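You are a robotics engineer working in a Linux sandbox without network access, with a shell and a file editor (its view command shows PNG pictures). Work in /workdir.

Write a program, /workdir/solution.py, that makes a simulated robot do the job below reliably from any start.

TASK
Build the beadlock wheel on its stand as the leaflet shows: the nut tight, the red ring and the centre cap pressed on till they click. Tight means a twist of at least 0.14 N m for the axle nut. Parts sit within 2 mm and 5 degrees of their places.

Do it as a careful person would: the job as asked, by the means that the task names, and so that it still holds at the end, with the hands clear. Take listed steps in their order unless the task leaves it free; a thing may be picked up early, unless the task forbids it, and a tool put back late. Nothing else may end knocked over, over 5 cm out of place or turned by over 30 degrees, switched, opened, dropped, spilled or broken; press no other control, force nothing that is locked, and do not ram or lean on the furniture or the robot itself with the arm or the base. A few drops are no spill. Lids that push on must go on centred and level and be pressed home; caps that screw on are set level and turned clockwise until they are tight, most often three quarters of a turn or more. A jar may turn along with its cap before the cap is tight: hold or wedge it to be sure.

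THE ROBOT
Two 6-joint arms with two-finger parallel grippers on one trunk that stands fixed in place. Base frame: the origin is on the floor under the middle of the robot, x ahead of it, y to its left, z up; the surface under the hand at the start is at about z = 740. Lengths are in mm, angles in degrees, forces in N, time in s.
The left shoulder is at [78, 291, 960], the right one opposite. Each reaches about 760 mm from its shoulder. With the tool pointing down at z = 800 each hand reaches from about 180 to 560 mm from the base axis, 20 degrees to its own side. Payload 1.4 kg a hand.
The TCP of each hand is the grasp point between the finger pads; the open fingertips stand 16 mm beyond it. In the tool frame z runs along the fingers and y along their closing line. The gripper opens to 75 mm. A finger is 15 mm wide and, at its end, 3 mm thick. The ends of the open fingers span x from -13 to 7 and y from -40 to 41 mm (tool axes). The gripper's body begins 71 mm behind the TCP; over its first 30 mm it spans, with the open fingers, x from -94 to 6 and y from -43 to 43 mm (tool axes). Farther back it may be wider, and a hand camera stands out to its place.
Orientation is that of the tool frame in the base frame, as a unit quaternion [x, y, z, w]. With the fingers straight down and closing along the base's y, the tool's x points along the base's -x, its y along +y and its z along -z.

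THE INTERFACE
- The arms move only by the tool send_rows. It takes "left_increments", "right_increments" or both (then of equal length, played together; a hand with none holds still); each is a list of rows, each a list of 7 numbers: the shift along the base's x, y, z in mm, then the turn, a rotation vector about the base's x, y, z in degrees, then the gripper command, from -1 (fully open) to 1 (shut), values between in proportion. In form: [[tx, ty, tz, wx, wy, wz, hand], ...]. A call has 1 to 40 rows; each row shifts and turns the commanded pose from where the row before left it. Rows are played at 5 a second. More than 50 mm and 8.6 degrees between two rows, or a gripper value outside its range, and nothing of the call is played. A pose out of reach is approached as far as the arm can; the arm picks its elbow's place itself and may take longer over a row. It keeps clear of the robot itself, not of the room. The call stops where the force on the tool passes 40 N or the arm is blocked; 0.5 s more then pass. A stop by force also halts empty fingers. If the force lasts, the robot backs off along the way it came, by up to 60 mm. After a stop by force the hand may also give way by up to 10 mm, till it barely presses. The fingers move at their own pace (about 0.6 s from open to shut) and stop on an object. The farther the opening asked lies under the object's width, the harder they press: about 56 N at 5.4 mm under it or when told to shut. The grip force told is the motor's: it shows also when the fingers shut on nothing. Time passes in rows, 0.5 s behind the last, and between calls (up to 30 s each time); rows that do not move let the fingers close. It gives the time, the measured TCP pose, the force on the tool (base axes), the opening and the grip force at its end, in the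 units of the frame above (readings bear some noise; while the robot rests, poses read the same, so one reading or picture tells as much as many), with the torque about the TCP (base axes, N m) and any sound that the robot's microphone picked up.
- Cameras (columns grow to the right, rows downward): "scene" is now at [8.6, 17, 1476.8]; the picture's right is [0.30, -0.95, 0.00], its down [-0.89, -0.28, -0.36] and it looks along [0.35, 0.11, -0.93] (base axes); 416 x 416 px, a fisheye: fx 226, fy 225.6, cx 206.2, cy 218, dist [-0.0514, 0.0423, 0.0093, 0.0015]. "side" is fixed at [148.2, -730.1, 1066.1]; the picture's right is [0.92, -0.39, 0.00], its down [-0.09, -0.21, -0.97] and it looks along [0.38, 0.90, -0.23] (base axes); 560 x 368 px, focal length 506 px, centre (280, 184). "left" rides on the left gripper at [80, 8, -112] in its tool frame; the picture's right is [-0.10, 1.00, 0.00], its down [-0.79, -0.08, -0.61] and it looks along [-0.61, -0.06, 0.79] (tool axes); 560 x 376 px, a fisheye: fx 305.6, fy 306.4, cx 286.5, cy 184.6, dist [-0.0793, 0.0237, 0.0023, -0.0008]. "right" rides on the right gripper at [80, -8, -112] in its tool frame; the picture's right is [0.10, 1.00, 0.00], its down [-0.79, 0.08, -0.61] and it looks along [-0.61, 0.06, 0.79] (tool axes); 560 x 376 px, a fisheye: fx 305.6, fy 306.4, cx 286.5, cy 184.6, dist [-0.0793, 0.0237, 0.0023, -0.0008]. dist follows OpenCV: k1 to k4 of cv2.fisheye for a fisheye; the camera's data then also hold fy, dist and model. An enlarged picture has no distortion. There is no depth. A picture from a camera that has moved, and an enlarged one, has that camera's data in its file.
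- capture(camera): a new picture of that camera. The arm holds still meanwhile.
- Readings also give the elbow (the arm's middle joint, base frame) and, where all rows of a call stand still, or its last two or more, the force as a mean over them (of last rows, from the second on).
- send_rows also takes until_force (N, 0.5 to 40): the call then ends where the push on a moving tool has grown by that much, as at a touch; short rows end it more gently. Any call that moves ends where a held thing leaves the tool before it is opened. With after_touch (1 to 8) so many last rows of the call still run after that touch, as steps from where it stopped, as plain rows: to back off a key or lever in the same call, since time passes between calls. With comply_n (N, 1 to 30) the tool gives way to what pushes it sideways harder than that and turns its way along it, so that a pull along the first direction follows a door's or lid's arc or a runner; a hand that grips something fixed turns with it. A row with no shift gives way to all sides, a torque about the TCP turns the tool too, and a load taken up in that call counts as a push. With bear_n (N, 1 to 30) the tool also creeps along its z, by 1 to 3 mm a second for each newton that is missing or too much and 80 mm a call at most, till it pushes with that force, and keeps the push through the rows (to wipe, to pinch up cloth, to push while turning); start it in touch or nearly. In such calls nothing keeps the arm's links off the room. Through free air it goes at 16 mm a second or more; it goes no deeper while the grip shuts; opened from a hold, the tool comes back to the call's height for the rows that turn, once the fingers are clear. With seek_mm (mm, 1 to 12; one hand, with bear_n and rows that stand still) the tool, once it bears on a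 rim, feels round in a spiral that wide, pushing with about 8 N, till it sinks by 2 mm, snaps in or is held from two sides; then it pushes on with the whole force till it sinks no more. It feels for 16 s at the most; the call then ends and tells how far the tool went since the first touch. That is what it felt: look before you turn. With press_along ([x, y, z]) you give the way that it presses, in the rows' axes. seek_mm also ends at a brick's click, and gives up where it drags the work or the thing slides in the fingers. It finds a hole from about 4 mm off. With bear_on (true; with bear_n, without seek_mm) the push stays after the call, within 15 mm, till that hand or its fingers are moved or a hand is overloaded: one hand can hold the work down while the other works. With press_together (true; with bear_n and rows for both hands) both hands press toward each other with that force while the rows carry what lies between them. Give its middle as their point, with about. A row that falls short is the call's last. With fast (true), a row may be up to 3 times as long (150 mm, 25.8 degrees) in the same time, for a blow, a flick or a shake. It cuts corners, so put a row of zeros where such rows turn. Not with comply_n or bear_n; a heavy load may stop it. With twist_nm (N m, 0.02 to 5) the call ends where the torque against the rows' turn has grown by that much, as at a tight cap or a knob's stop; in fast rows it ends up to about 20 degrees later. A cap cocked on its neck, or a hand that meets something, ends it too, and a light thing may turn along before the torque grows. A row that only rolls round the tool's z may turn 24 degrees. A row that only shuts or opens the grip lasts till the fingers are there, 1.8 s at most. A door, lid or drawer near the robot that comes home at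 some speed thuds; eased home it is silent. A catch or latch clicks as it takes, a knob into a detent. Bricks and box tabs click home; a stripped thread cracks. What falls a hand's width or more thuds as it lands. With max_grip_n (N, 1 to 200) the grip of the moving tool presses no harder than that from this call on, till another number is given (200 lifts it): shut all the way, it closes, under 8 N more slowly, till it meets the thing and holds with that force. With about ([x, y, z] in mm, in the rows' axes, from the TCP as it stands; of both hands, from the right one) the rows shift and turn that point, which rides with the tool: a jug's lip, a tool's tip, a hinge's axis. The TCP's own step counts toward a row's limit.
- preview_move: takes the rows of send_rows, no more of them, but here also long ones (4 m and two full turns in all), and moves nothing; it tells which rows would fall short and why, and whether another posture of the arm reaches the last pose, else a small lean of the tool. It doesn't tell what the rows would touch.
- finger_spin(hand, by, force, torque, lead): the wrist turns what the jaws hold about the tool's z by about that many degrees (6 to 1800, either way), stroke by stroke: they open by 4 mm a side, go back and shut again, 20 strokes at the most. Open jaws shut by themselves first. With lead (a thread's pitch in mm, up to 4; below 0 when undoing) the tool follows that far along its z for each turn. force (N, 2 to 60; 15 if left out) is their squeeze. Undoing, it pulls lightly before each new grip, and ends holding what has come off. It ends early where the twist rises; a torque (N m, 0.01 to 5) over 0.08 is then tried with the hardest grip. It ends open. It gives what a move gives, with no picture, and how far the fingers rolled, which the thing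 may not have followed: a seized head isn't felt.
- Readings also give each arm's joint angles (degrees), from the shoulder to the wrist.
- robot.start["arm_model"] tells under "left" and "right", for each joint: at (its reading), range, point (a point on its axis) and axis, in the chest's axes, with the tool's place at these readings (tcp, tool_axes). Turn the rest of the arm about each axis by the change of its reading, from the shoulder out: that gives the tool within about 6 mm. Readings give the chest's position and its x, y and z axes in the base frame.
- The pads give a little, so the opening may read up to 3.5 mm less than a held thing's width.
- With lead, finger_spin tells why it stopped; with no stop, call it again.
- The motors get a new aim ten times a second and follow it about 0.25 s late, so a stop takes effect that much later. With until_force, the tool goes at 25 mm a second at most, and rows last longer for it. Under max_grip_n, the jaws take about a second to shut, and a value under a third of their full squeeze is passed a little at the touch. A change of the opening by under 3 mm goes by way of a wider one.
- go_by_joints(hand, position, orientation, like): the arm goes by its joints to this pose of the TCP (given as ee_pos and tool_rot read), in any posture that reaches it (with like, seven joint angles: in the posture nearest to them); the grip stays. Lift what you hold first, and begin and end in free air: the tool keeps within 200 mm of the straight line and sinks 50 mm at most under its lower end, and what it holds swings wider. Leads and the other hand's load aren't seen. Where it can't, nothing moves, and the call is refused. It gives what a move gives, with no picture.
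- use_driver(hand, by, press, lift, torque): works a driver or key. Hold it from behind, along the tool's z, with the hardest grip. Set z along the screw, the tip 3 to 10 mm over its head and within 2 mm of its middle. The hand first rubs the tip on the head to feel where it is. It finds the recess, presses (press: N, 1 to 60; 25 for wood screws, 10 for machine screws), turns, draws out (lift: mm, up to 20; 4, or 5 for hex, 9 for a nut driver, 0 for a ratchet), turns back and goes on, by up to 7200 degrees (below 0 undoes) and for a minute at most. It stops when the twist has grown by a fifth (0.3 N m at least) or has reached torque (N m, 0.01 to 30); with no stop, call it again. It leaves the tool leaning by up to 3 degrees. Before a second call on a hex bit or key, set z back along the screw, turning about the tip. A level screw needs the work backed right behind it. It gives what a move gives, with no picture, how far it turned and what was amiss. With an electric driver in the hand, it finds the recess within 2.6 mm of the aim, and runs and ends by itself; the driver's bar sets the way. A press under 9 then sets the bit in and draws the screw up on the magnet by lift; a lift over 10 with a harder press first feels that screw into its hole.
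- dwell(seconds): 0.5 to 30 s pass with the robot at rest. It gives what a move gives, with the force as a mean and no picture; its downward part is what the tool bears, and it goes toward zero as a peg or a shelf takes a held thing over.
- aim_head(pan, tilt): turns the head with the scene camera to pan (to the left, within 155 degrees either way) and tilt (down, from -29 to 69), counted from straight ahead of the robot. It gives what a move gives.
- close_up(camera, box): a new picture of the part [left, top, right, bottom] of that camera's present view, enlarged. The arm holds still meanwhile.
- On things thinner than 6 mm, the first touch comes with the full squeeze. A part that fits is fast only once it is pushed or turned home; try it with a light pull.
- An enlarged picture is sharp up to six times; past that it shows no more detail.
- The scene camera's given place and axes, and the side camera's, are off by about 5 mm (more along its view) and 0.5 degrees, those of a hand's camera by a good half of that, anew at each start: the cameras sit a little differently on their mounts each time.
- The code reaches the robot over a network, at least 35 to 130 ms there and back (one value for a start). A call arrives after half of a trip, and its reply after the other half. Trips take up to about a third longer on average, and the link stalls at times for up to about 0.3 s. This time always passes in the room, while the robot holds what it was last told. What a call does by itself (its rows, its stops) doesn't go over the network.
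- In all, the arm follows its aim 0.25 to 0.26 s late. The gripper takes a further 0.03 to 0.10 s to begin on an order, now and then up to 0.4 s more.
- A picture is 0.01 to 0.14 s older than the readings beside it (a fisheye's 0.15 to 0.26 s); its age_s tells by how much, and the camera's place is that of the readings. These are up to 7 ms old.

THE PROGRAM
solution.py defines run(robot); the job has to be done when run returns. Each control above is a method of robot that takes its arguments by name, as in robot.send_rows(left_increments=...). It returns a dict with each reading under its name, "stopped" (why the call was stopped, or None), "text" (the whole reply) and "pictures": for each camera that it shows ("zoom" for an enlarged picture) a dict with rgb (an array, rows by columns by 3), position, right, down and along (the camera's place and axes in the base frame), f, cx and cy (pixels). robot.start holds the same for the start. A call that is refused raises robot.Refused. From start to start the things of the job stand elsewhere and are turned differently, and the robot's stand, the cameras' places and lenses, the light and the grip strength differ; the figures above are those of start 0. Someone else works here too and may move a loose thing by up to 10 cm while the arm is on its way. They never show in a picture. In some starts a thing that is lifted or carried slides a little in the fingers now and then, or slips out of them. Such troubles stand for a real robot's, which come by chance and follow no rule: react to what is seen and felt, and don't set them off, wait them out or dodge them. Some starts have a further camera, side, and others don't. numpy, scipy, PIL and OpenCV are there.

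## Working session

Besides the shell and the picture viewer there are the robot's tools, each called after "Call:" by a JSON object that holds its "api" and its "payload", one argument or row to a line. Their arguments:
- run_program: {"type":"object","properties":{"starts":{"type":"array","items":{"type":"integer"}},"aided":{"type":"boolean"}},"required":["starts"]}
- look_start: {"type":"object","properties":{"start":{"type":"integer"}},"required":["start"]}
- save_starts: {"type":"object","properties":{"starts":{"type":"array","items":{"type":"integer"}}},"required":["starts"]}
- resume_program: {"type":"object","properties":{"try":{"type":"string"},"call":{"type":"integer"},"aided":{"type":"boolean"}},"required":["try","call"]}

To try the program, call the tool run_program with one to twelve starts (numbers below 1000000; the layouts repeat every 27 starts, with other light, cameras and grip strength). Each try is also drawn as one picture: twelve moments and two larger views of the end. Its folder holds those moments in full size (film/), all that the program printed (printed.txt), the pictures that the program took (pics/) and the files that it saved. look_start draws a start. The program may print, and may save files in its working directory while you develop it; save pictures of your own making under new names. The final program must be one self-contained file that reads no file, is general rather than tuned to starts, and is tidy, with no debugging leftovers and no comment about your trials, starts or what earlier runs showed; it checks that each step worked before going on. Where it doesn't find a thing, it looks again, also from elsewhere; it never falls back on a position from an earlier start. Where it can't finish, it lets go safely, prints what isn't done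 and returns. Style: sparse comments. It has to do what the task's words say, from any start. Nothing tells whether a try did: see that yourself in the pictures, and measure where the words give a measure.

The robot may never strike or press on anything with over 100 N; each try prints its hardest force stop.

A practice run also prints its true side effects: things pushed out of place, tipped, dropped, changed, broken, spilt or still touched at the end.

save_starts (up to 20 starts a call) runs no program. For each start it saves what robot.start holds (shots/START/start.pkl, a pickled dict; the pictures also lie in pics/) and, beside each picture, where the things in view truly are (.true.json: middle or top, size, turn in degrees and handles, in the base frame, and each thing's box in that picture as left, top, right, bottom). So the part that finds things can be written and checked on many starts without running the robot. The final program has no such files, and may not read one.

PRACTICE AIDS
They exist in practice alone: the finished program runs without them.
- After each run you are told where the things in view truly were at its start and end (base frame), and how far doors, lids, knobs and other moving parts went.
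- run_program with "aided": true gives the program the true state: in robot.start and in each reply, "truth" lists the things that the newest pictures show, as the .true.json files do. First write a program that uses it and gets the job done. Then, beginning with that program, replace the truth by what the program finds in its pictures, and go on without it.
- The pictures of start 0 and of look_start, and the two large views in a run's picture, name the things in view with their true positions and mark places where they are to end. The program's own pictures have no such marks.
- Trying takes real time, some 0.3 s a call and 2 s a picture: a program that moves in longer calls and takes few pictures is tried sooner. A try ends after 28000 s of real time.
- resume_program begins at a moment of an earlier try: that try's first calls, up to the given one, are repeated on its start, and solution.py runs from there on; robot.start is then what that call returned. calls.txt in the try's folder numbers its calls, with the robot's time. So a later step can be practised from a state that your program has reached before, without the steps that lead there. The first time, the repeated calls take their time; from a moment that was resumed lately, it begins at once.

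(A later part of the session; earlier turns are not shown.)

```bash
cd /workdir && cat arm.py plan.py; cat final.sh build.sh
```

```text
class Trouble(Exception):
    pass


class Slipped(Trouble):
    pass


class StandLost(Trouble):
    pass


class NoGrip(Trouble):
    pass


class Calibration:
    """Where the tool truly is at given joint readings: a Kalman filter on joint offsets, sag and a local rest."""

    DOUBT = np.r_[[2.0] * 6, 0, 0.6, 0.6, 2, 1.5, 0.8, 7, 7, 6, 0.5, 0.5, 0.5, [0.8] * 3, [0.35] * 3, [1.0] * 3, [0.2] * 3]

    def __init__(self, kin):
        self.kin, self.x, self.P = kin, np.zeros(30), np.diag(self.DOUBT ** 2)
        self.last, self.odd = None, None

    def nearness(self, tool):
        return 0.0 if self.last is None else np.exp(-np.linalg.norm(self.last.to(tool) * [1, 1, 1, 3, 3, 3]) / 250)

    def weights(self, q):
        tool, pts, axes = self.kin.forward(q)
        return tool, (np.cross((pts[3] + tool.p) / 2 - pts, -UP) * axes).sum(1) / 300, pts, axes

    def tool(self, q):
        told, load, _, _ = self.weights(q)
        tool = self.kin.forward(q + self.x[:6] + self.x[6:12] * load)[0]
        tool = tool.turned(self.x[15:18], np.array([400, 0, TABLE])).shifted(self.x[12:15])
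        return (tool @ Pose(self.x[18:21], turn(self.x[21:24]))).plus(self.x[24:] * self.nearness(told))

    def joints(self, goal, q, rounds=6):
        aim = goal
        for _ in range(rounds):
            q = self.kin.inverse(aim.plus(self.tool(q).to(self.kin.forward(q)[0])) if aim is goal else aim, q)
            if q is None:
                return None
            miss = self.tool(q).to(goal)
            if np.abs(miss).max() < 0.04:
                break
            aim = self.kin.forward(q)[0].plus(miss)
        return q

    def slopes(self, q, point):
        tool, load, pts, axes = self.weights(q)

        def spin(ways, centres):
            return np.c_[np.radians(np.cross(ways, point - centres)), ways].T

        def slide(ways):
            return np.c_[ways, np.zeros((3, 3))].T

        eye, joints = np.eye(3), spin(axes, pts)
        return np.hstack([joints, joints * load, slide(eye), spin(eye, np.array([400, 0, TABLE])),
                          slide(tool.R.T), spin(tool.R.T, tool.p), slide(eye), spin(eye, tool.p)])

    def come_to(self, q):
        told = self.kin.forward(q)[0]
        keep = np.r_[np.ones(24), np.full(6, 0.7 * self.nearness(told))]
        self.x, self.last, self.odd = self.x * keep, told, None
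        self.P = self.P * np.outer(keep, keep) + np.diag((1 - keep ** 2) * self.DOUBT ** 2)

    def spread(self, q, point):
        J = self.slopes(q, point)
        return J @ self.P @ J.T

    def learn(self, q, mount, seen, noise, gate=45):
        """Takes in a measured camera pose. One far off the mark counts only if a second view from the same stop agrees."""
        J, miss = self.slopes(q, seen.p), (self.tool(q) @ mount).to(seen)
        borne_out = self.odd is not None and np.linalg.norm((miss - self.odd) * [1, 1, 1, 3, 3, 3]) < 2
        P = self.P + np.diag(self.DOUBT ** 2) * borne_out
        S = J @ P @ J.T + noise
        if miss @ np.linalg.solve(S, miss) > gate:
            self.odd = miss
            return False
        gain, before = P @ J.T @ np.linalg.inv(S), self.x
        for _ in range(3):
            self.x = before + gain @ ((self.tool(q) @ mount).to(seen) + J @ (self.x - before))
        self.P, self.odd = P - gain @ J @ P, None
        return True


class Arm:
    """One arm, steered in joint space so that the lag that friction leaves in each joint can be made up for."""

    LAG = np.array([[-0.25, -1.55, -0.8, -0.7, -0.45, -0.45], [0.25, 1.2, 0.55, 0.55, 0.45, 0.45]])
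    RUN_UP = np.array([0.45, 0.8, 0.9, 0.9, 0.9, 1.0])
    STIFFNESS = np.array([80, 80, 80, 40, 10, 10])

    def __init__(self, robot, side):
        start = robot.start
        self.robot, self.side, self.sign = robot, side, 1 if side == "left" else -1
        self.kin = Kinematics(start["arm_model"][side], np.array(start["chest position"], float))
        self.cal = Calibration(self.kin)
        self.grip, self.holding, self.taken, self.span, self.heard = -1.0, [], None, 0.0, ""
        self.read(start)
        self.sent, self.aim = self.told, self.q.copy()
        self.lag, self.rising, self.slope = self.LAG.copy(), np.ones(6, bool), UP
        self.lens = Cam(start["pictures"][side])
        self.nominal = self.mount = self.told.inv() @ self.lens.pose

    def read(self, reply):
        s = self.side
        self.reply, self.gap = reply, reply[s + "_finger_gap"]
        self.heard += str(reply.get("heard", ""))
        self.torque = np.array(reply[s + "_torque"])
        self.told = Pose(reply[s + "_ee_pos"], Rot.from_quat(reply[s + "_tool_rot"]).as_matrix())
        q = np.array(reply[s + "_joint angles"], float)[[0, 1, 3, 4, 5, 6]]
        tool, pts, axes = self.kin.forward(q)
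        weight = np.repeat([1 / 0.12, 1 / 0.08], 3)
        J = np.c_[np.radians(np.cross(axes, tool.p - pts)), axes].T * weight[:, None]
        self.q = q + np.linalg.solve(J.T @ J + np.eye(6) / 0.05 ** 2, J.T @ (tool.to(self.told) * weight))

    @property
    def tool(self):
        return self.cal.tool(self.q)

    @property
    def twist(self):
        """The torque against a clockwise turn, from the reading and from how far the last joint trails its aim."""
        return (self.torque[2] + self.STIFFNESS[5] * np.radians(abs(self.aim - self.q)[5])) / 2

    def bearing(self, point):
        return np.degrees(np.arctan2(point[1] - self.kin.pts[0, 1], point[0] - self.kin.pts[0, 0]))

    def joints(self, goal, q=None):
        q = self.cal.joints(goal, self.q if q is None else q)
        if q is None:
            raise Trouble("a pose is out of the %s arm's reach" % self.side)
        return q

    def send(self, aims, hold=1, **options):
        """Plays joint aims as rows, which count in tenths. Gives why they ended early, if they did."""
        rows, pose, why = [], self.sent, None
        for aim in aims:
            goal = self.kin.forward(aim)[0]
            way = pose.to(goal)
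            rows_long = max(np.linalg.norm(way[:3]) / 48, np.linalg.norm(way[3:]) / 8.3) / (3 if options.get("fast") else 1)
            for left in range(max(int(np.ceil(rows_long)), 1), 0, -1):
                step = np.round(pose.to(goal) / left, 1)
                rows.append([*step.tolist(), self.grip])
                pose = pose.plus(step)
        rows += [[0.0] * 6 + [self.grip]] * hold
        for i in range(0, len(rows), 40):
            self.read(self.robot.send_rows(**{self.side + "_increments": rows[i:i + 40]}, **options))
            why = self.reply["stopped"] or next((k for k in self.reply if "reach" in k), None)
            if why:
                note("STOPPED", why)
                self.take_stock()
                break
        else:
            self.sent, self.aim = pose, aims[-1] if len(aims) else self.aim
        if self.holding and ("left the tool" in str(why) or self.gap < self.span - 6):
            raise Slipped("a part slipped out of the %s hand" % self.side)
        return why

    def take_stock(self):
        """After rows that ended early, makes the commanded pose the measured one."""
        self.sent, self.aim = self.told, self.q.copy()
        place, axes, angles = (self.reply[self.side + key] for key in ("_ee_pos", "_tool_rot", "_joint angles"))
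        with contextlib.suppress(self.robot.Refused):
            self.read(self.robot.go_by_joints(hand=self.side, position=place, orientation=axes, like=angles))

    def leads(self, path):
        """Aims that carry each joint along a path against its friction."""
        aims, mark, lag = [], self.q, self.LAG.mean(0)
        for q in path:
            moves = np.abs(q - mark) > 0.12
            lag = np.where(moves, np.where(q > mark, self.LAG[1], self.LAG[0]), lag)
            mark = np.where(moves, q, mark)
            aims.append(q + lag)
        return aims

    def give(self, force, torque=(0, 0, 0)):
        """How far the aims must lie off the joints for the tool to bear with a force and a torque."""
        tool, pts, axes = self.kin.forward(self.q)
        return np.degrees((np.cross(axes, tool.p - pts) @ force / 1000 + axes @ torque) / self.STIFFNESS)

    def line(self, goal, step=20.0, start=None, q=None):
        """Joint angles along the straight way to a pose, slowing toward its end."""
        start, path = start or self.tool, []
        way = start.to(goal)
        n = int(np.ceil(1.3 * max(np.linalg.norm(way[:3]) / step, np.linalg.norm(way[3:]) / 6, 0.5)))
        for t in np.arange(1, n + 1) / n:
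            q = self.joints(start.plus(way * (t + 0.3 * np.sin(np.pi * t) * t)), q)
            path.append(q)
        return path

    def move(self, goal, step=20.0, hold=1):
        return self.send(self.leads(self.line(goal, step)), hold)

    def rise(self, by, step=20.0, hold=1):
        return self.move(self.tool.shifted(UP * by), step, hold)

    def fall(self, goal, top, bottom):
        """Joint angles from one height over a pose to another, with no joint turning back before the pose."""
        path, way = [], 2 * self.rising - 1
        for z in [*np.linspace(top, bottom, max(int(np.ceil((top - bottom) / 4)), 2) + 1), min(bottom, 5), 0]:
            path.append(self.joints(goal.shifted(self.slope * z), path[-1] if path else None))
        return (np.minimum.accumulate((path * way)[::-1])[::-1] * way)[:-2]

    def hover(self, goal, height, slope=UP):
        """Comes down to a height over a pose with each joint running as it will to the end, and learns their lag."""
        q, self.slope = self.joints(goal), slope
        last = q - self.joints(goal.shifted(slope * 6), q)
        self.rising = np.where(np.abs(last) > 0.04, last > 0, self.rising)
        way, which = 2 * self.rising - 1, (self.rising.astype(int), np.arange(6))
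        path = self.fall(goal, height + 14, height)
        path[:2] -= np.outer([1, 0.5], way * np.maximum(self.RUN_UP - way * (path[2] - path[0]), 0))
        why = self.send(self.leads(self.line(self.cal.tool(path[0]), 12)) + list(path[1:] + self.lag[which]), 2)
        if not why:
            note("    lag", self.aim - self.q - self.lag[which], way)
            self.lag[which] += 0.6 * (np.clip(self.aim - self.q, self.LAG[which] - 1, self.LAG[which] + 1) - self.lag[which])
        return why

    def astray(self, goal, height):
        """How far the tool is from where it should hover over a pose."""
        return np.linalg.norm(self.cal.tool(self.fall(goal, height + 14, height)[-1]).p - self.tool.p)

    def sink(self, goal, press=0.0):
        """Goes on down from hovering."""
        aims = list(self.fall(goal, self.tool.p[2] - goal.p[2], 0)[1:] + self.lag[self.rising.astype(int), np.arange(6)])
        return self.send(aims + [aims[-1] + self.give(-UP * press)] * (press > 0), 2)

    def wiggle(self, size=1.0, roll=0.0):
        """Keeps bearing down while the wrist circles, so that a part finds its way in."""
        middle = np.r_[self.aim[:3], self.aim[3:] - self.lag[self.rising.astype(int), np.arange(6)][3:]]
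        swings = [[0, 0, 0, (0.65 + 0.5 * s) * np.cos(a), (0.45 + 1.2 * s) * np.sin(a), roll * np.sin(a * 1.5)]
                  for a, s in zip(np.arange(12) * np.pi / 3, np.linspace(0.4, 1, 12) * size)]
        return self.send([*(middle + swings), middle, self.aim], 2)

    def swing(self, q_end, hold=1):
        """Goes by the joints, never lower than the straight way."""
        a, b = self.kin.forward(self.q)[0], self.kin.forward(q_end)[0]
        n = int(np.ceil(1.3 * max(np.linalg.norm(b.p - a.p) / 35, np.abs(q_end - self.q).max() / 6, 1)))
        path = []
        for t in np.arange(1, n + 1) / n:
            t += 0.3 * np.sin(np.pi * t) * t
            q = self.q + t * (q_end - self.q)
            pose = self.kin.forward(q)[0]
            sag = a.p[2] + t * (b.p[2] - a.p[2]) - pose.p[2]
            raised = self.kin.inverse(pose.shifted(UP * sag), q) if sag > 1 else q
            path.append(q if raised is None else raised)
        return self.send(self.leads(path), hold)

    def press(self, force, rows=3):
        """Bears straight down from where the tool stands."""
        end = self.q + self.LAG.mean(0) + self.give(-UP * force) + np.sign(self.give(-UP)) * np.ptp(self.LAG, axis=0) * [0, 0.5, 0.3, 0, 0, 0]
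        return self.send([self.aim + (end - self.aim) * t for t in np.arange(1, rows + 1) / rows], 2)

    def relax(self):
        return self.send([self.q + self.LAG.mean(0)])

    def open_to(self, gap, hold=2, **options):
        self.grip = float(np.clip(1 - gap / 37.6, -1, 1))
        self.send([], hold, **options)


TRAVEL = TABLE + 135
SHOULDER_PLATE = np.array([164.0, 435, 868])
SIDE_WALL, LINK_RADIUS = 375, 45


class Pinch:
    """A grip across a part: its width there, the opening before it, the heights of the fingertips and of the contact."""

    def __init__(self, width, opening, low, bite, feel=False):
        self.width, self.opening, self.low, self.bite, self.feel = width, opening, low, bite, feel
        self.leans, self.mounting = {0: 0.8, 10: 0.5, 20: 1.5, 30: 4, 40: 6, 45: 8, 50: 9, 52: 10, -20: 5, -30: 7}, (0, 10, 20, 30)

    def tool(self, foot, heading, lean):
        edge = [(x, 0, z) for z, x, _, _ in FINGER[:5]] + [(x, 0, z) for z, _, x, _ in FINGER[4::-1]]
        pad = np.array(edge) @ tool_axes(0, lean).T
        level = pad[:, 2].min() + self.bite - self.low
        cuts = [a[0] + (b - a)[0] * (level - a[2]) / (b - a)[2] for a, b in zip(pad, np.roll(pad, 1, 0)) if (a[2] < level) != (b[2] < level)]
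        middle = min(np.mean(cuts), min(cuts) + 9)
        return Pose(foot, turn([0, 0, heading])) @ Pose([-middle, 0, self.bite - level], tool_axes(0, lean))

    def slope(self, tool):
        return UP


class WallPinch:
    """A slanting grip on the tyre's wall: one finger on the bore's edge, the other off the table under the shoulder."""

    width, opening, low, feel = 43, 58, 0, True
    leans = mounting = {45: 0.3, -45: 0.3, 40: 0, -40: 0}

    def slope(self, tool):
        return UP - 0.6 * tool.R[:, 2] * [1, 1, 0]

    def tool(self, foot, heading, lean):
        c, s = np.cos(np.radians(lean)), abs(np.sin(np.radians(lean)))
        r, z = np.array([53, 2.5 * s]) + self.opening / 2 * np.array([-c, s]) + 15.5 * np.array([s, c])
        return Pose(foot, turn([0, 0, heading])) @ Pose([-3.5, -np.sign(lean) * r, z], turn([lean, 0, 0]) @ tool_axes(0, 0))


def hand_points(gap):
    """Points on the fingers, and on the gripper's body, wrist, camera and line of sight, in the tool's frame."""
    fingers = [(x, s * (gap / 2 + y), z) for z, x0, x1, t in FINGER for x in np.linspace(x0, x1, 4) for y in (0, t) for s in (-1, 1)]
    body = [(x, y * wide, z) for x in np.linspace(-94, 10, 6) for y in np.linspace(-1, 1, 5) for wide, z in ((44, -71), (66, -101))]
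    wrist = [(-45 + 42 * np.cos(a), 42 * np.sin(a), z) for a in np.arange(8) * np.pi / 4 for z in (-130, -170, -210)]
    lens = [(80, 0, -112) + turn([0, -38, 0]) @ c for c in itertools.product((-15, 0, 15), (-23, 0, 23), (-28, 4))]
    boom = [(x, 0, -100 - x / 3) for x in (25, 45, 65)]
    sight = [(80 * t, 0, -112 * t) for t in (0.7, 0.8, 0.9)]
    return np.array(fingers, float), np.array(body + wrist + lens + boom + sight, float)


def off_plate(pts):
    return np.max(np.c_[pts[:, 0], np.abs(pts[:, 1]), pts[:, 2]] - SHOULDER_PLATE, axis=1)


class Room:
    """What the hands must keep off."""

    def __init__(self):
        self.layout, self.stand, self.places, self.built = None, None, {}, []

    def stacked(self):
        return [(AXLE, self.stand)] + [(shape, self.stand @ at) for shape, at in self.built]

    def stack(self):
        return Group([(STAND, Pose([0, 0, 0])), *self.built])

    def may_hold(self, shape, point):
        """Whether a part could stand at a point: between the table's edge and the leaflet, and off the other things."""
        taken = [(self.stand.p, 55)] + [(pose.p, other.radius) for other, pose in self.places.items() if other is not shape]
        return -212 < self.layout.local(point)[0] < 195 - shape.radius and all(
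            np.linalg.norm((point - p)[:2]) > r + min(shape.radius, 25) - 6 for p, r in taken)

    def distance(self, pts, without=()):
        z, found = pts[:, 2], [off_plate(pts)]
        on_stand = np.abs(self.stand.local(pts))
        found.append(np.max(on_stand - [55, 62, 12], axis=1))
        for shape, pose in [*self.places.items(), *self.stacked()]:
            if shape not in without and not (AXLE in without and pose.p[2] > TABLE + 5):
                found.append(np.maximum(np.hypot(*(pts - pose.p).T[:2]) - shape.radius, z - pose.p[2] - shape.height))
        return np.min(found, axis=0)

    def free_spots(self, shape, arm):
        """Places on the mat where a part can be put down, handiest first."""
        spots = self.layout.at([(x, y, 0) for x in range(-150, 51, 25) for y in range(-175, 176, 25)])
        room = self.distance(spots + 5 * UP, (shape,)) - shape.radius
        cost = np.abs(np.linalg.norm((spots - arm.kin.pts[0])[:, :2], axis=1) - 420) - 3 * np.minimum(room, 50)
        return [spots[i] for i in np.argsort(cost) if room[i] > 22 and spots[i, 0] > 275]

    def off_wall(self, pts):
        return SIDE_WALL - self.layout.local(pts)[:, 1].max()

    def clearance(self, tool, gap, without=()):
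        fingers, body = (tool.at(pts) for pts in hand_points(gap))
        off_leaflet = (145 - self.layout.local(body) @ [0.8, 0, -0.6]).min()
        return min(self.distance(fingers, without).min() + 3, self.distance(body).min() - 4, body[:, 2].min() - TABLE - 4,
                   off_leaflet, self.off_wall(body))


def posture(arm, tool):
    """Joint angles for a pose, and a cost that grows as they near their limits."""
    out = tool.p[:2] - arm.kin.pts[0, :2]
    if np.linalg.norm(out) > 740:
        return None, np.inf
    bearing = np.degrees(np.arctan2(out[1], out[0]))
    seed = arm.kin.q0 + [0, 10, 0, 0, 0, 0]
    here = arm.kin.forward(seed)[0].p[:2] - arm.kin.pts[0, :2]
    seed[0] += (bearing - np.degrees(np.arctan2(here[1], here[0]))) * arm.kin.axes[0, 2]
    seed[5] = 0
    q = arm.cal.joints(tool, seed, 2)
    if q is None:
        return None, np.inf
    margin = np.minimum(q - arm.kin.lim[:, 0], arm.kin.lim[:, 1] - q)
    return (q, np.exp(([0, 0, 24, 0, 0, 0] - margin) / [10, 10, 18, 6, 10, 14]).sum() * 6) if margin.min() > 3 else (None, np.inf)


def aloft(tool):
    return tool.shifted(UP * max(TRAVEL - tool.p[2], 0))


def pose_cost(arm, room, tool, gap, without):
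    """How awkward it is to come down on a pose from the travelling height."""
    strain, free = 0.0, np.inf
    for pose in (tool, aloft(tool)):
        q, cost = posture(arm, pose)
        if q is None:
            return np.inf
        told, joints, _ = arm.kin.forward(q)
        strain = max(strain, cost)
        free = min(free, room.clearance(pose, gap, without), off_plate(told.at(np.vstack(hand_points(gap)))).min() - 6,
                   room.off_wall(joints[2:] + pose.p - told.p) - LINK_RADIUS)
        if free < 2:
            return np.inf
    return strain + 15 * np.exp(-free / 5)


def sixths(angle):
    return (angle + 30) % 60 - 30


def best_landing(arm, room, held, gap, foot, yaw=None):
    """The cost and the yaw of the best way to set a held part upright on a spot; `yaw` is asked up to sixths of a turn."""
    ahead = (Pose([0, 0, 0], tool_axes(arm.bearing(foot), 0)) @ held).yaw
    yaws = ahead + np.arange(-120, 121, 20) if yaw is None else ahead + sixths(yaw - ahead) + np.arange(-120, 121, 60)
    best = (np.inf, None)
    for y in sorted(yaws, key=lambda y: abs(y - ahead)):
        if abs(y - ahead) / 60 < best[0]:
            tool = Pose(foot, turn([0, 0, y])) @ held.inv()
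            best = min(best, (abs(y - ahead) / 60 + pose_cost(arm, room, tool, gap, (AXLE,)), y), key=lambda b: b[0])
    return best


def grips(arms, shape, leans, place):
    """The ways to take a part, cheapest first by their lean and twist: cost, arm, heading and lean."""
    ways = []
    for arm, (lean, cost) in itertools.product(arms, leans.items()):
        bearing = arm.bearing(place.p)
        twists = np.arange(-120, 121, 15) if cost < 6 else np.arange(-60, 61, 5)
        if shape is HUB:
            twists = sixths(place.yaw - bearing) + np.arange(-120, 121, 60)
        ways += [(cost + abs(twist) / 60, arm, bearing + twist, lean) for twist in twists]
    return sorted(ways, key=lambda way: way[0])


def best_grip(arms, room, shape, grip, leans, place, onward, failed=()):
    """The best way to take a part; onward(arm, held) is the cost of what follows."""
    best, later = (np.inf, None, None, None), {}
    for cost, arm, heading, lean in grips(arms, shape, {lean: grip.leans[lean] for lean in leans}, place):
        if cost >= best[0]:
            break
        cost += 3 * sum(way[0] is arm and abs(way[1] - heading) < 25 and abs(way[2] - lean) < 8 for way in failed)
        tool = grip.tool(place.p, heading, lean)
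        alike = arm, lean, round(sixths(place.yaw - heading)) * shape.sixfold
        if cost + later.get(alike, 0) < best[0]:
            without = (shape, AXLE) if place.p[2] > TABLE + 5 else (shape,)
            cost += pose_cost(arm, room, tool, grip.opening, without)
            if cost < best[0] and shape is TYRE:
                if pose_cost(arm, room, tool.shifted(70 * grip.slope(tool)), grip.opening, without) == np.inf:
                    continue
            if cost < best[0] and alike not in later:
                later[alike] = onward(arm, tool.inv() @ place)
            best = min(best, (cost + later.get(alike, 0), arm, heading, lean), key=lambda b: b[0])
    return best
#!/bin/bash
# builds the final solution.py: the sources without the logging calls
cd /workdir; cat base.py grid.py model.py parts.py sight.py arm.py plan.py bench.py job.py | grep -vE '^\s*(note|show|dump)\(' | sed 's/Job(timed(robot))/Job(robot)/' > solution.py
python3 -m py_compile solution.py; grep -nE 'note\(|show\(|dump\(|timed' solution.py; wc solution.py
#!/bin/bash
cd /workdir; cat base.py grid.py model.py parts.py sight.py arm.py plan.py bench.py "$@" > solution.py; python3 -m py_compile solution.py
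```

```bash
cd /workdir && for d in runs/0[34]*_start*; do if [ -f $d/log.txt ]; then n=$(grep -c "MISHAP" $d/log.txt); if [ $n -gt 0 ]; then echo "$d: $(grep -h 'wheel is built\|Not done' $d/printed.txt | cut -c1-150)"; grep -E "=====|MISHAP|RECOVER" $d/log.txt | grep -B1 -A1 MISHAP | cut -c1-70 | head -6; fi; fi; done
```

```text
runs/032_start32: Not done: cap (the right hand's camera did not find the stand).
===== brass ring 0.0 ('sim 381 real 723 cpu 114', {'send_rows': (127, 
MISHAP Slipped('a part slipped out of the left hand')
RECOVER [413.06  57.97 780.96] 0.1
--
===== nut 0.0 ('sim 531 real 1026 cpu 162', {'send_rows': (184, 508), 
MISHAP Slipped('a part slipped out of the left hand')
runs/034_start35: The wheel is built.
===== cap 0.0 ('sim 843 real 1670 cpu 196', {'send_rows': (318, 1123),
MISHAP Trouble("a pose is out of the right arm's reach")
RECOVER [ 554.69 -100.45  830.95] 17.6
MISHAP Trouble("a pose is out of the right arm's reach")
RECOVER [556.13 -98.5  831.99] 17.6
MISHAP Trouble("a pose is out of the right arm's reach")
runs/035_start54: Not done: red ring, cap (the red ring would not go home).
===== nut 0.0 ('sim 344 real 966 cpu 104', {'send_rows': (124, 409), '
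MISHAP Trouble('the nut is not seen on the axle')
RECOVER [513.7   10.83 739.93] 29.7
runs/041_start108: The wheel is built.
===== front rim half 0.0 ('sim 271 real 729 cpu 94', {'send_rows': (93
MISHAP Slipped('a part slipped out of the right hand')
RECOVER [514.23   8.05 788.35] 32.4
===== nut 0.0 ('sim 328 real 859 cpu 113', {'send_rows': (114, 354), '
MISHAP Trouble('the nut is not seen on the axle')
RECOVER [517.32   5.93 739.99] 30.1
runs/041_start110: The wheel is built.
===== tyre 0.0 ('sim 180 real 493 cpu 62', {'send_rows': (56, 194), 'a
MISHAP Trouble('the tyre could not be taken')
RECOVER [413.76 367.64 740.  ] 57.5
MISHAP Trouble('the tyre could not be taken')
RECOVER [415.66 361.3  740.  ] 57.5
runs/042_start138: The wheel is built.
===== hub 0.0 ('sim 42 real 133 cpu 23', {'send_rows': (7, 39), 'aim_h
MISHAP Slipped('a part slipped out of the left hand')
RECOVER [457.12  59.59 783.02] 5.5
runs/042_start143: Not done: hub, back rim half, tyre, brass ring, front rim half, nut, red ring, cap (neither arm can take the hub).
===== hub 0.0 ('sim 44 real 156 cpu 27', {'send_rows': (8, 38), 'aim_h
MISHAP Trouble('neither arm can take the hub')
RECOVER [726.96   4.34 740.  ] 74.7
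MISHAP Trouble('neither arm can take the hub')
RECOVER [726.96   4.34 740.  ] 74.7
MISHAP Trouble('neither arm can take the hub')
runs/042_start165: The wheel is built.
===== tyre 0.0 ('sim 171 real 497 cpu 62', {'send_rows': (54, 214), 'a
MISHAP Trouble('the tyre would not go on')
RECOVER [466.27  65.22 763.69] 41.1
runs/044_start179: Not done: nut, red ring, cap (the nut is nowhere to be seen).
===== nut 0.0 ('sim 553 real 1443 cpu 211', {'send_rows': (180, 445), 
MISHAP Trouble('the nut is nowhere to be seen')
RECOVER [377.91 420.34 740.12] 74.3
MISHAP Trouble('the nut is nowhere to be seen')
RECOVER [377.91 420.34 740.12] 74.3
MISHAP Trouble('the nut is nowhere to be seen')
runs/044_start180: The wheel is built.
===== nut 0.0 ('sim 347 real 946 cpu 122', {'send_rows': (117, 331), '
MISHAP Trouble('the nut is not seen on the axle')
RECOVER [560.52  43.13 740.24] 30.0
runs/044_start184: The wheel is built.
===== tyre 0.0 ('sim 191 real 540 cpu 69', {'send_rows': (59, 168), 'a
MISHAP Slipped('a part slipped out of the right hand')
RECOVER [648.93 -36.82 838.26] 0.0
runs/044_start187: The wheel is built.
===== back rim half 0.0 ('sim 114 real 324 cpu 41', {'send_rows': (34,
MISHAP Slipped('a part slipped out of the right hand')
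RECOVER [ 553.33 -122.02  777.65] 0.0
runs/044_start194: The wheel is built.
===== hub 0.0 ('sim 41 real 145 cpu 22', {'send_rows': (7, 25), 'aim_h
MISHAP Trouble('the hub could not be taken')
RECOVER [507.95 241.78 740.  ] 74.3
MISHAP NoGrip('neither arm can take the hub')
RECOVER [724.65  21.18 740.  ] 75.0
--
runs/045_start202: The wheel is built.
===== brass ring 0.0 ('sim 236 real 336 cpu 35', {'send_rows': (100, 1
MISHAP Slipped('a part slipped out of the right hand')
RECOVER [524.77 -88.41 837.87] 40.8
MISHAP Slipped('a part slipped out of the right hand')
RECOVER [525.22 -95.02 841.22] 0.0
runs/045_start203: The wheel is built.
===== tyre 0.0 ('sim 135 real 211 cpu 24', {'send_rows': (52, 79), 'ai
MISHAP Trouble('the tyre would not go on')
RECOVER [479.13 -28.93 762.77] 41.2
runs/045_start211: The wheel is built.
===== hub 0.0 ('sim 28 real 43 cpu 7', {'send_rows': (7, 11), 'aim_hea
MISHAP Slipped('a part slipped out of the right hand')
RECOVER [438.15 -69.97 784.22] 5.0
--
===== front rim half 0.0 ('sim 297 real 437 cpu 43', {'send_rows': (11
MISHAP Slipped('a part slipped out of the right hand')
runs/046_start143: Not done: brass ring, front rim half, nut, red ring, cap (the stand is not where it was).
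===== brass ring 0.0 ('sim 269 real 398 cpu 44', {'aim_head': (2, 1), 
MISHAP Slipped('a part slipped out of the right hand')
RECOVER [562.35 -98.33 837.58] 0.0
MISHAP StandLost('the stand is not where it was')
RECOVER [ 565.64 -100.61  740.14] 74.7
MISHAP StandLost('the stand is not where it was')
runs/046_start206: The wheel is built.
===== hub 0.0 ('sim 48 real 104 cpu 13', {'aim_head': (2, 1), 'capture
MISHAP NoGrip('neither arm can take the hub')
RECOVER [370.23 580.48 740.  ] 75.1
--
===== brass ring 0.0 ('sim 232 real 389 cpu 42', {'aim_head': (2, 1), 
MISHAP StandLost('the stand is not where it was')
runs/046_start214: The wheel is built.
===== brass ring 0.0 ('sim 246 real 389 cpu 44', {'aim_head': (2, 1), 
MISHAP Slipped('a part slipped out of the right hand')
RECOVER [ 252.3  -204.33  781.33] 0.1
runs/046_start215: The wheel is built.
===== brass ring 0.0 ('sim 240 real 370 cpu 44', {'aim_head': (2, 2), 
MISHAP Slipped('a part slipped out of the left hand')
RECOVER [398.16 135.34 782.89] 0.2
runs/046_start216: The wheel is built.
===== brass ring 0.0 ('sim 200 real 327 cpu 36', {'aim_head': (2, 2), 
MISHAP Slipped('a part slipped out of the left hand')
RECOVER [409.16  78.32 781.48] 0.1
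===== front rim half 0.0 ('sim 274 real 430 cpu 46', {'aim_head': (2, 
MISHAP Slipped('a part slipped out of the right hand')
RECOVER [ 497.68 -200.1   835.44] 0.1
runs/046_start218: The wheel is built.
===== red ring 0.0 ('sim 511 real 843 cpu 58', {'aim_head': (2, 2), 'c
MISHAP Slipped('a part slipped out of the left hand')
RECOVER [471.48 334.33 781.33] 0.2
```

```bash
cd /workdir && for d in runs/04[0-9]_start*; do echo "$d $(grep -h 'wheel is built\|Not done' $d/printed.txt | cut -c1-110) tries=$(grep -c '^ try' $d/log.txt) $(tail -1 $d/log.txt | cut -c1-40)"; done; cat runs/046_start143/printed.txt | tail -30; cat dev.py
```

```text
runs/040_start54  tries=1 DONE True
runs/041_start108 The wheel is built. tries=7 ===== ('sim 767 real 2096 cpu 196', {'se
runs/041_start109 The wheel is built. tries=8 ===== ('sim 768 real 2083 cpu 210', {'se
runs/041_start110 The wheel is built. tries=8 ===== ('sim 950 real 2324 cpu 255', {'se
runs/041_start111 The wheel is built. tries=7 ===== ('sim 798 real 2157 cpu 217', {'se
runs/041_start112 The wheel is built. tries=8 ===== ('sim 733 real 2034 cpu 198', {'se
runs/041_start114 The wheel is built. tries=9 ===== ('sim 811 real 2277 cpu 228', {'se
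runs/041_start115 The wheel is built. tries=7 ===== ('sim 750 real 1996 cpu 201', {'se
runs/041_start119 The wheel is built. tries=8 ===== ('sim 786 real 2063 cpu 206', {'se
runs/041_start122 The wheel is built. tries=12 ===== ('sim 966 real 2471 cpu 260', {'se
runs/041_start124 The wheel is built. tries=7 ===== ('sim 756 real 2090 cpu 205', {'se
runs/041_start127 The wheel is built. tries=8 ===== ('sim 779 real 2226 cpu 214', {'se
runs/041_start129 The wheel is built. tries=7 ===== ('sim 787 real 2127 cpu 206', {'se
runs/042_start137 The wheel is built. tries=7 ===== ('sim 786 real 2061 cpu 207', {'se
runs/042_start138 The wheel is built. tries=8 ===== ('sim 713 real 2035 cpu 196', {'se
runs/042_start140 The wheel is built. tries=10 ===== ('sim 997 real 2623 cpu 249', {'se
runs/042_start143 Not done: hub, back rim half, tyre, brass ring, front rim half, nut, red ring, cap (neither arm can take the h tries=0 ===== ('sim 112 real 290 cpu 74', {'send
runs/042_start145 The wheel is built. tries=10 ===== ('sim 860 real 2314 cpu 223', {'se
runs/042_start149 The wheel is built. tries=8 ===== ('sim 792 real 2038 cpu 220', {'se
runs/042_start152 Not done: hub, back rim half, tyre, brass ring, front rim half, nut, red ring, cap (the left hand's camera did tries=0 ===== ('sim 78 real 300 cpu 28', {'send_
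runs/042_start153 The wheel is built. tries=8 ===== ('sim 880 real 2403 cpu 227', {'se
runs/042_start156 The wheel is built. tries=9 ===== ('sim 785 real 2095 cpu 204', {'se
runs/042_start159 The wheel is built. tries=8 ===== ('sim 793 real 2121 cpu 195', {'se
runs/042_start164 The wheel is built. tries=7 ===== ('sim 819 real 2103 cpu 215', {'se
runs/042_start165 The wheel is built. tries=16 ===== ('sim 967 real 2587 cpu 275', {'se
runs/044_start143 The wheel is built. tries=14 ===== ('sim 997 real 2342 cpu 270', {'se
runs/044_start152 The wheel is built. tries=8 ===== ('sim 874 real 2145 cpu 262', {'se
runs/044_start170 The wheel is built. tries=7 ===== ('sim 843 real 2059 cpu 223', {'se
runs/044_start179 Not done: nut, red ring, cap (the nut is nowhere to be seen). tries=6 ===== ('sim 990 real 2376 cpu 371', {'se
runs/044_start180 The wheel is built. tries=7 ===== ('sim 833 real 2082 cpu 201', {'se
runs/044_start184 The wheel is built. tries=7 ===== ('sim 835 real 2041 cpu 227', {'se
runs/044_start187 The wheel is built. tries=8 ===== ('sim 877 real 2105 cpu 227', {'se
runs/044_start194 The wheel is built. tries=12 ===== ('sim 1433 real 3466 cpu 502', {'s
runs/044_start5004 The wheel is built. tries=9 ===== ('sim 864 real 2186 cpu 239', {'se
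runs/044_start5005 The wheel is built. tries=7 ===== ('sim 812 real 2007 cpu 209', {'se
runs/044_start5007 The wheel is built. tries=11 ===== ('sim 847 real 2097 cpu 213', {'se
runs/044_start5019 The wheel is built. tries=7 ===== ('sim 766 real 1857 cpu 202', {'se
runs/045_start200 The wheel is built. tries=7 ===== ('sim 671 real 981 cpu 74', {'send
runs/045_start201 The wheel is built. tries=7 ===== ('sim 636 real 958 cpu 71', {'send
runs/045_start202 The wheel is built. tries=8 ===== ('sim 707 real 1009 cpu 87', {'sen
runs/045_start203 The wheel is built. tries=15 ===== ('sim 796 real 1150 cpu 97', {'sen
runs/045_start204 Not done: hub, back rim half, tyre, brass ring, front rim half, nut, red ring, cap (the brass ring is nowhere  tries=0 ===== ('sim 61 real 132 cpu 15', {'send_
runs/045_start205 The wheel is built. tries=7 ===== ('sim 623 real 956 cpu 74', {'send
runs/045_start206 Not done: hub, back rim half, tyre, brass ring, front rim half, nut, red ring, cap (the tyre is nowhere to be  tries=0 ===== ('sim 67 real 126 cpu 14', {'send_
runs/045_start207 The wheel is built. tries=8 ===== ('sim 715 real 1144 cpu 79', {'sen
runs/045_start208 The wheel is built. tries=9 ===== ('sim 680 real 1080 cpu 90', {'sen
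runs/045_start209 The wheel is built. tries=7 ===== ('sim 621 real 969 cpu 75', {'send
runs/045_start210 The wheel is built. tries=11 ===== ('sim 660 real 1024 cpu 83', {'sen
runs/045_start211 The wheel is built. tries=11 ===== ('sim 758 real 1156 cpu 92', {'sen
runs/046_start143 Not done: brass ring, front rim half, nut, red ring, cap (the stand is not where it was). tries=3 ===== ('sim 356 real 548 cpu 70', {'aim_
runs/046_start179 The wheel is built. tries=8 ===== ('sim 634 real 1011 cpu 70', {'aim
runs/046_start203 The wheel is built. tries=7 ===== ('sim 668 real 1037 cpu 76', {'aim
runs/046_start204 The wheel is built. tries=7 ===== ('sim 620 real 957 cpu 74', {'aim_
runs/046_start206 The wheel is built. tries=9 ===== ('sim 749 real 1137 cpu 91', {'aim
runs/046_start212 The wheel is built. tries=8 ===== ('sim 739 real 1065 cpu 80', {'aim
runs/046_start213 The wheel is built. tries=8 ===== ('sim 638 real 963 cpu 82', {'aim_
runs/046_start214 The wheel is built. tries=11 ===== ('sim 738 real 1108 cpu 95', {'aim
runs/046_start215 The wheel is built. tries=7 ===== ('sim 691 real 1090 cpu 86', {'aim
runs/046_start216 The wheel is built. tries=9 ===== ('sim 794 real 1226 cpu 92', {'aim
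runs/046_start217 The wheel is built. tries=7 ===== ('sim 612 real 975 cpu 73', {'aim_
runs/046_start218 The wheel is built. tries=8 ===== ('sim 661 real 1004 cpu 77', {'aim
Not done: brass ring, front rim half, nut, red ring, cap (the stand is not where it was).

PARTS={v:k for k,v in NAMES.items()}
np.set_printoptions(suppress=True,precision=2,linewidth=200)
def note(*a):
    with open('log.txt','a') as f: print(*[round(float(x),2) if isinstance(x,(float,np.floating)) else x for x in a],file=f)
log=note
def show(name,pic,items,others=(),size=560):
    im=(255*(pic.rgb/255.)**.6).astype(np.uint8)
    for s,p in items:
        for q in pic.visible(s,p,others)[1]: cv2.circle(im,(int(q[0]*16),int(q[1]*16)),10,(0,255,0),-1,cv2.LINE_AA,4)
    show.n=getattr(show,'n',0)+1
    cv2.imwrite('%02d_%s.png'%(show.n,name),im[:,:,::-1])
def cheat(robot,room,eyes):
    s=int(np.argmin(np.linalg.norm(np.array(LEFT)-robot.start['left_ee_pos'],axis=1)))
    for k,(x,y,a) in LAY[s].items():
        if k=='STAND': room.stand=Pose([x,y,TABLE],turn([0,0,a+90]))
        else: room.places[globals()[k]]=Pose([x,y,TABLE],turn([0,0,a]))
    eyes.mat=Pose(room.stand.p,room.stand.R)

def side(robot,name='side'):
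    pass

def dump(pic,arm,eyes):
    import pickle
    def P(p): return None if p is None else (p.p,p.R)
    N={v:k for k,v in PARTS.items()};r=eyes.room
    with open('dump.pkl','ab') as f: pickle.dump(dict(pose=P(arm.tool@pic.mount),mount=P(pic.mount),gap=arm.gap,side=arm.side,q=arm.q,t=arm.reply['time'],mat=P(eyes.mat),stand=P(r.stand),
      places={N[s]:P(p) for s,p in r.places.items()},built=[(N[s],P(p)) for s,p in r.built],holding=[(N[s],P(p)) for s,p in arm.holding],f=pic.f[0],c=pic.c),f)

import time as _time
class timed:
    T={};t0=_time.time();now=0
    def __init__(s,r): s.r=r
    def __getattr__(s,k):
        f=getattr(s.r,k)
        if k in('start','Refused'): return f
        def g(**kw):
            t=_time.time();x=f(**kw);e=timed.T.setdefault(k,[0,0]);e[0]+=1;e[1]+=_time.time()-t;timed.now=x.get('time',timed.now);timed.last=x
            if 'heard' in x: note('HEARD',x['heard'])
            return x
        return g
    @staticmethod
    def report(): return 'sim %.0f real %.0f cpu %.0f'%(timed.now,_time.time()-timed.t0,_time.process_time()),{k:(v[0],round(v[1])) for k,v in timed.T.items()}
Arm.force=property(lambda a:np.array(a.reply[a.side+'_contact_force']))
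```

```bash
cd /workdir && grep -B12 -A14 "MISHAP StandLost" runs/046_start206/log.txt | cut -c1-200; for s in 214 215 216 218; do echo == $s; grep -B7 -A3 "MISHAP" runs/046_start$s/log.txt | cut -c1-170; done; grep -B7 -A12 "MISHAP" runs/045_start202/log.txt | grep -v fix| cut -c1-170
```

```text
 rehearse [ 0.37  1.22 -0.65] 0.39
    lag [ 0.07 -0.27  0.35 -0.17  0.12 -0.03] [ 1  1  1 -1  1  1]
   fix [-0.12 -0.29  0.03 -0.11 -0.04  0.09] 1 [0.21 0.19 0.14]
   hand [ 0.02  0.85 -0.22 -0.23 -0.01  0.  ] 0.79 [ 0.05  0.87 -0.25 -0.22  0.01 -0.03] 0.79
      since grip [-0.02  0.23 -0.16  0.35  0.   -0.  ]
   still [-0.06  0.1  -0.02  0.   -0.   -0.  ] 0.24 [-1.03  0.4   0.13  0.01  0.   -0.31] 0.31
   stand [-0.06  0.1  -0.02  0.   -0.   -0.  ] 0.24 True
   fix [-0.09 -0.06  0.04 -0.   -0.01  0.01] 0 [0.21 0.19 0.14]
   hand [ 0.2   0.01 -0.13  0.02  0.06 -0.  ] 0.78 [ 0.17  0.01 -0.08  0.    0.03 -0.06] 0.78
      since grip [-0.04  0.21 -0.29  0.31  0.06 -0.  ]
   still [-0.05  0.15 -0.02  0.   -0.    0.01] 0.24 [-1.14  0.55  0.14  0.    0.   -0.3 ] 0.3
   stand [-0.05  0.15 -0.02  0.   -0.    0.01] 0.24 True
MISHAP StandLost('the stand is not where it was')
RECOVER [368.68 414.65 803.2 ] 50.3
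   fix [ 0.96 -1.35 -0.15 -0.01  0.03 -0.24] 5 [0.18 0.21 0.15]
   fix [-0.71  0.54  0.48 -0.06 -0.1   0.18] 2 [0.26 0.28 0.29]
   fix [-0.11  0.03  0.22 -0.02 -0.02  0.04] 0 [0.26 0.27 0.29]
find stand [ 0.21 -0.02  0.    0.   -0.    0.26] 0.34
plan 1.91 left [40.16 10.  ]
   fix [ 0.37 -0.69 -0.12 -0.   -0.05 -0.07] 1 [0.22 0.26 0.2 ]
   locate [372.37 564.34 740.  ] 59.49 0.69 True
plan 1.91 left [40.21 10.  ]
    lag [-0.31  0.59 -0.18  0.    0.06 -0.14] [ 1  1  1 -1  1  1]
   fix [-0.58  0.98  0.27 -0.12 -0.    0.1 ] 3 [0.18 0.21 0.18]
   locate [372.43 564.23 740.  ] 59.49 0.59 True
above [-1.11  0.29 -3.35 -0.11  0.36  0.08] 3.54
    lag [-0.08  0.04  0.15 -0.07  0.13  0.15] [ 1  1  1 -1  1  1]
== 214
   locate [ 250.36 -205.16  740.  ] -0.0 0.56 True
above [ 1.93  1.    0.81  0.05 -0.28 -0.06] 2.32
down [ 0.21  0.13 -0.3  -0.   -0.08 -0.05] [ 1.2 -0.9  2.1]
gap 50.2 50.7 [-0.36  0.13 -0.62 -0.09  0.05 -0.05] [-0.3 -0.4  0.5]
   fix [-0.3  -0.13 -0.64 -0.09  0.06 -0.02] 1 [0.3  0.18 0.34]
   grip [-0.16  0.2   0.01  0.26 -0.03 -0.06] 0.68
STOPPED stopped in row 5 (right hand): the held thing left the tool; the commanded pose is now the measured one
MISHAP Slipped('a part slipped out of the right hand')
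RECOVER [ 252.3  -204.33  781.33] 0.1
   fix [-1.47  1.3  -0.7  -0.13 -0.36 -0.13] 2 [0.75 1.21 0.75]
   fix [ 0.6  -1.37 -0.01  0.2   0.15 -0.01] 3 [0.78 0.77 0.87]
== 215
   locate [396.86 136.24 740.  ] 0.0 0.6 True
above [-0.47  1.74 -0.31  0.51 -0.17  0.2 ] 1.83
down [ 0.43  0.74  0.37  0.33 -0.03  0.02] [1.  1.1 3. ]
gap 50.5 50.7 [ 0.02  0.28  0.19  0.31  0.01 -0.  ] [-1.2  1.   0.2]
   fix [-0.64 -0.66 -0.13  0.14  0.   -0.01] 2 [0.15 0.16 0.18]
   grip [ 0.28  0.02  0.    0.01 -0.2   0.04] 0.67
STOPPED stopped in row 5 (left hand): the held thing left the tool; the commanded pose is now the measured one
MISHAP Slipped('a part slipped out of the left hand')
RECOVER [398.16 135.34 782.89] 0.2
   fix [ 0.53 -0.59  0.49 -0.07  0.03 -0.04] 1 [0.41 0.41 0.37]
look round [398.16 135.34 740.  ] [396.22 134.02 740.  ] 0.74
== 216
   locate [409.18  79.08 740.  ] 0.0 0.6 True
above [-0.34  0.83 -0.47  0.5   0.18  0.16] 1.01
down [-0.56  1.81 -1.15  0.52  0.12  0.03] [0.3 0.6 2.4]
gap 50.3 50.7 [-0.98  1.65 -1.51  0.5   0.21 -0.05] [ 0.9 -0.1 -0.7]
   fix [-0.17  0.21 -0.48  0.03  0.16 -0.1 ] 3 [0.16 0.15 0.18]
   grip [-0.47  0.08  0.   -0.   -0.14  0.04] 0.68
STOPPED stopped in row 5 (left hand): the held thing left the tool; the commanded pose is now the measured one
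MISHAP Slipped('a part slipped out of the left hand')
RECOVER [409.16  78.32 781.48] 0.1
   fix [-0.51 -0.11 -0.12 -0.12 -0.14  0.06] 1 [0.5  0.52 0.47]
look round [409.16  78.32 740.  ] [423.29  64.64 740.  ] 0.76
--
down [ 0.82  0.02 -0.66  0.12 -0.07  0.04] [ 0.4 -1.   7.7]
gap 42.3 43.4 [-0.63  0.9  -2.22  0.03  0.19  0.06] [-2.2  0.  -0.4]
   fix [-0.73  1.07 -1.05 -0.03  0.01  0.02] 5 [0.3  0.18 0.28]
   grip [ 0.07  0.25  0.   -0.09  0.16 -0.22] 0.65
   hand [ 0.23 -0.26  0.07  0.01  0.05  0.  ] 0.6 [ 0.23 -0.26  0.05  0.03  0.05  0.02] 0.6
      since grip [ 0.11 -0.22 -0.26 -0.03  0.04 -0.01]
STOPPED stopped in row 4 (right hand): the held thing left the tool; the commanded pose is now the measured one
MISHAP Slipped('a part slipped out of the right hand')
RECOVER [ 497.68 -200.1   835.44] 0.1
   fix [-1.04 -0.08  0.4   0.38  0.06 -0.03] 2 [0.83 0.47 0.51]
look round [ 497.68 -200.1   740.  ] [ 501.41 -186.    740.  ] 0.64
== 218
   locate [470.26 333.38 740.  ] -20.04 0.7 True
above [-0.34 -1.58  0.46  0.09  0.04 -0.35] 1.63
down [ 1.89 -0.66 -0.2  -0.1  -0.33 -0.22] [-0.5  0.9  5. ]
gap 56.7 58 [ 1.51 -1.58 -0.85  0.01 -0.19 -0.37] [ 0.9 -0.3  0.3]
   fix [-0.33 -0.65 -0.62  0.11  0.03 -0.  ] 2 [0.14 0.18 0.15]
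   grip [ 0.17 -0.2  -0.    0.04  0.08 -0.  ] 0.71
STOPPED stopped in row 5 (left hand): the held thing left the tool; the commanded pose is now the measured one
MISHAP Slipped('a part slipped out of the left hand')
RECOVER [471.48 334.33 781.33] 0.2
   fix [ 0.86 -0.62  1.24  0.18 -0.02 -0.14] 4 [0.38 0.52 0.34]
look round [471.48 334.33 740.  ] [478.23 335.39 740.  ] 0.77
above [-0.5   1.24 -0.55 -0.04  0.28 -0.14] 1.44
down [-0.43  1.21 -2.07  0.09  0.01  0.14] [ 1.3 -1.2  2.3]
gap 50.2 50.7 [-0.89  0.98 -2.25 -0.07 -0.02  0.05] [-2.3 -1.3  0. ]
   grip [ 0.6   0.15  0.01 -0.05 -0.34 -0.02] 0.65
   hand [-0.03  0.12 -0.27  0.14  0.04 -0.08] 0.77 [-0.    0.11 -0.31  0.08  0.05 -0.25] 0.77
      since grip [-0.07  0.1   0.23 -0.16 -0.03  0.03]
MISHAP Slipped('a part slipped out of the right hand')
RECOVER [524.77 -88.41 837.87] 40.8
look round [524.77 -88.41 740.  ] [530.37 -92.9  740.  ] 0.79
   locate [530.48 -92.78 740.  ] -0.0 0.62 True
plan 5.07 right [23.77 20.  ]
   locate [531.07 -92.31 740.  ] -0.0 0.52 True
plan 5.11 right [23.79 20.  ]
    lag [-0.1   0.06  0.18 -0.34 -0.04 -0.13] [ 1  1  1 -1  1  1]
   locate [530.49 -92.97 740.  ] -0.0 0.52 True
--
down [-0.05  0.1  -1.11 -0.03  0.07  0.14] [0.1 0.1 2.4]
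gap 50.1 50.7 [-0.76  0.29 -1.72 -0.19  0.12  0.17] [ 0.1  0.  -0.4]
   grip [ 0.2   0.1   0.01  0.06 -0.33 -0.  ] 0.71
   hand [-0.06  0.38 -0.52 -0.16 -0.02  0.09] 0.76 [-0.07  0.39 -0.5  -0.08 -0.02  0.35] 0.76
      since grip [-0.16  0.35  0.43  0.17  0.06 -0.03]
STOPPED stopped in row 5 (right hand): the held thing left the tool; the commanded pose is now the measured one
MISHAP Slipped('a part slipped out of the right hand')
RECOVER [525.22 -95.02 841.22] 0.0
look round [525.22 -95.02 740.  ] [532.55 -96.14 740.  ] 0.79
   locate [532.75 -96.13 740.  ] -0.0 0.66 True
plan 5.02 right [23.32 20.  ]
   locate [532.51 -96.33 740.  ] -0.0 0.68 True
plan 5.04 right [23.31 20.  ]
    lag [0.02 0.11 0.01 0.06 0.11 0.07] [ 1  1  1 -1  1  1]
   locate [532.79 -96.25 740.  ] -0.0 0.54 True
above [-0.82  0.97 -0.92 -0.09  0.18 -0.01] 1.55
```

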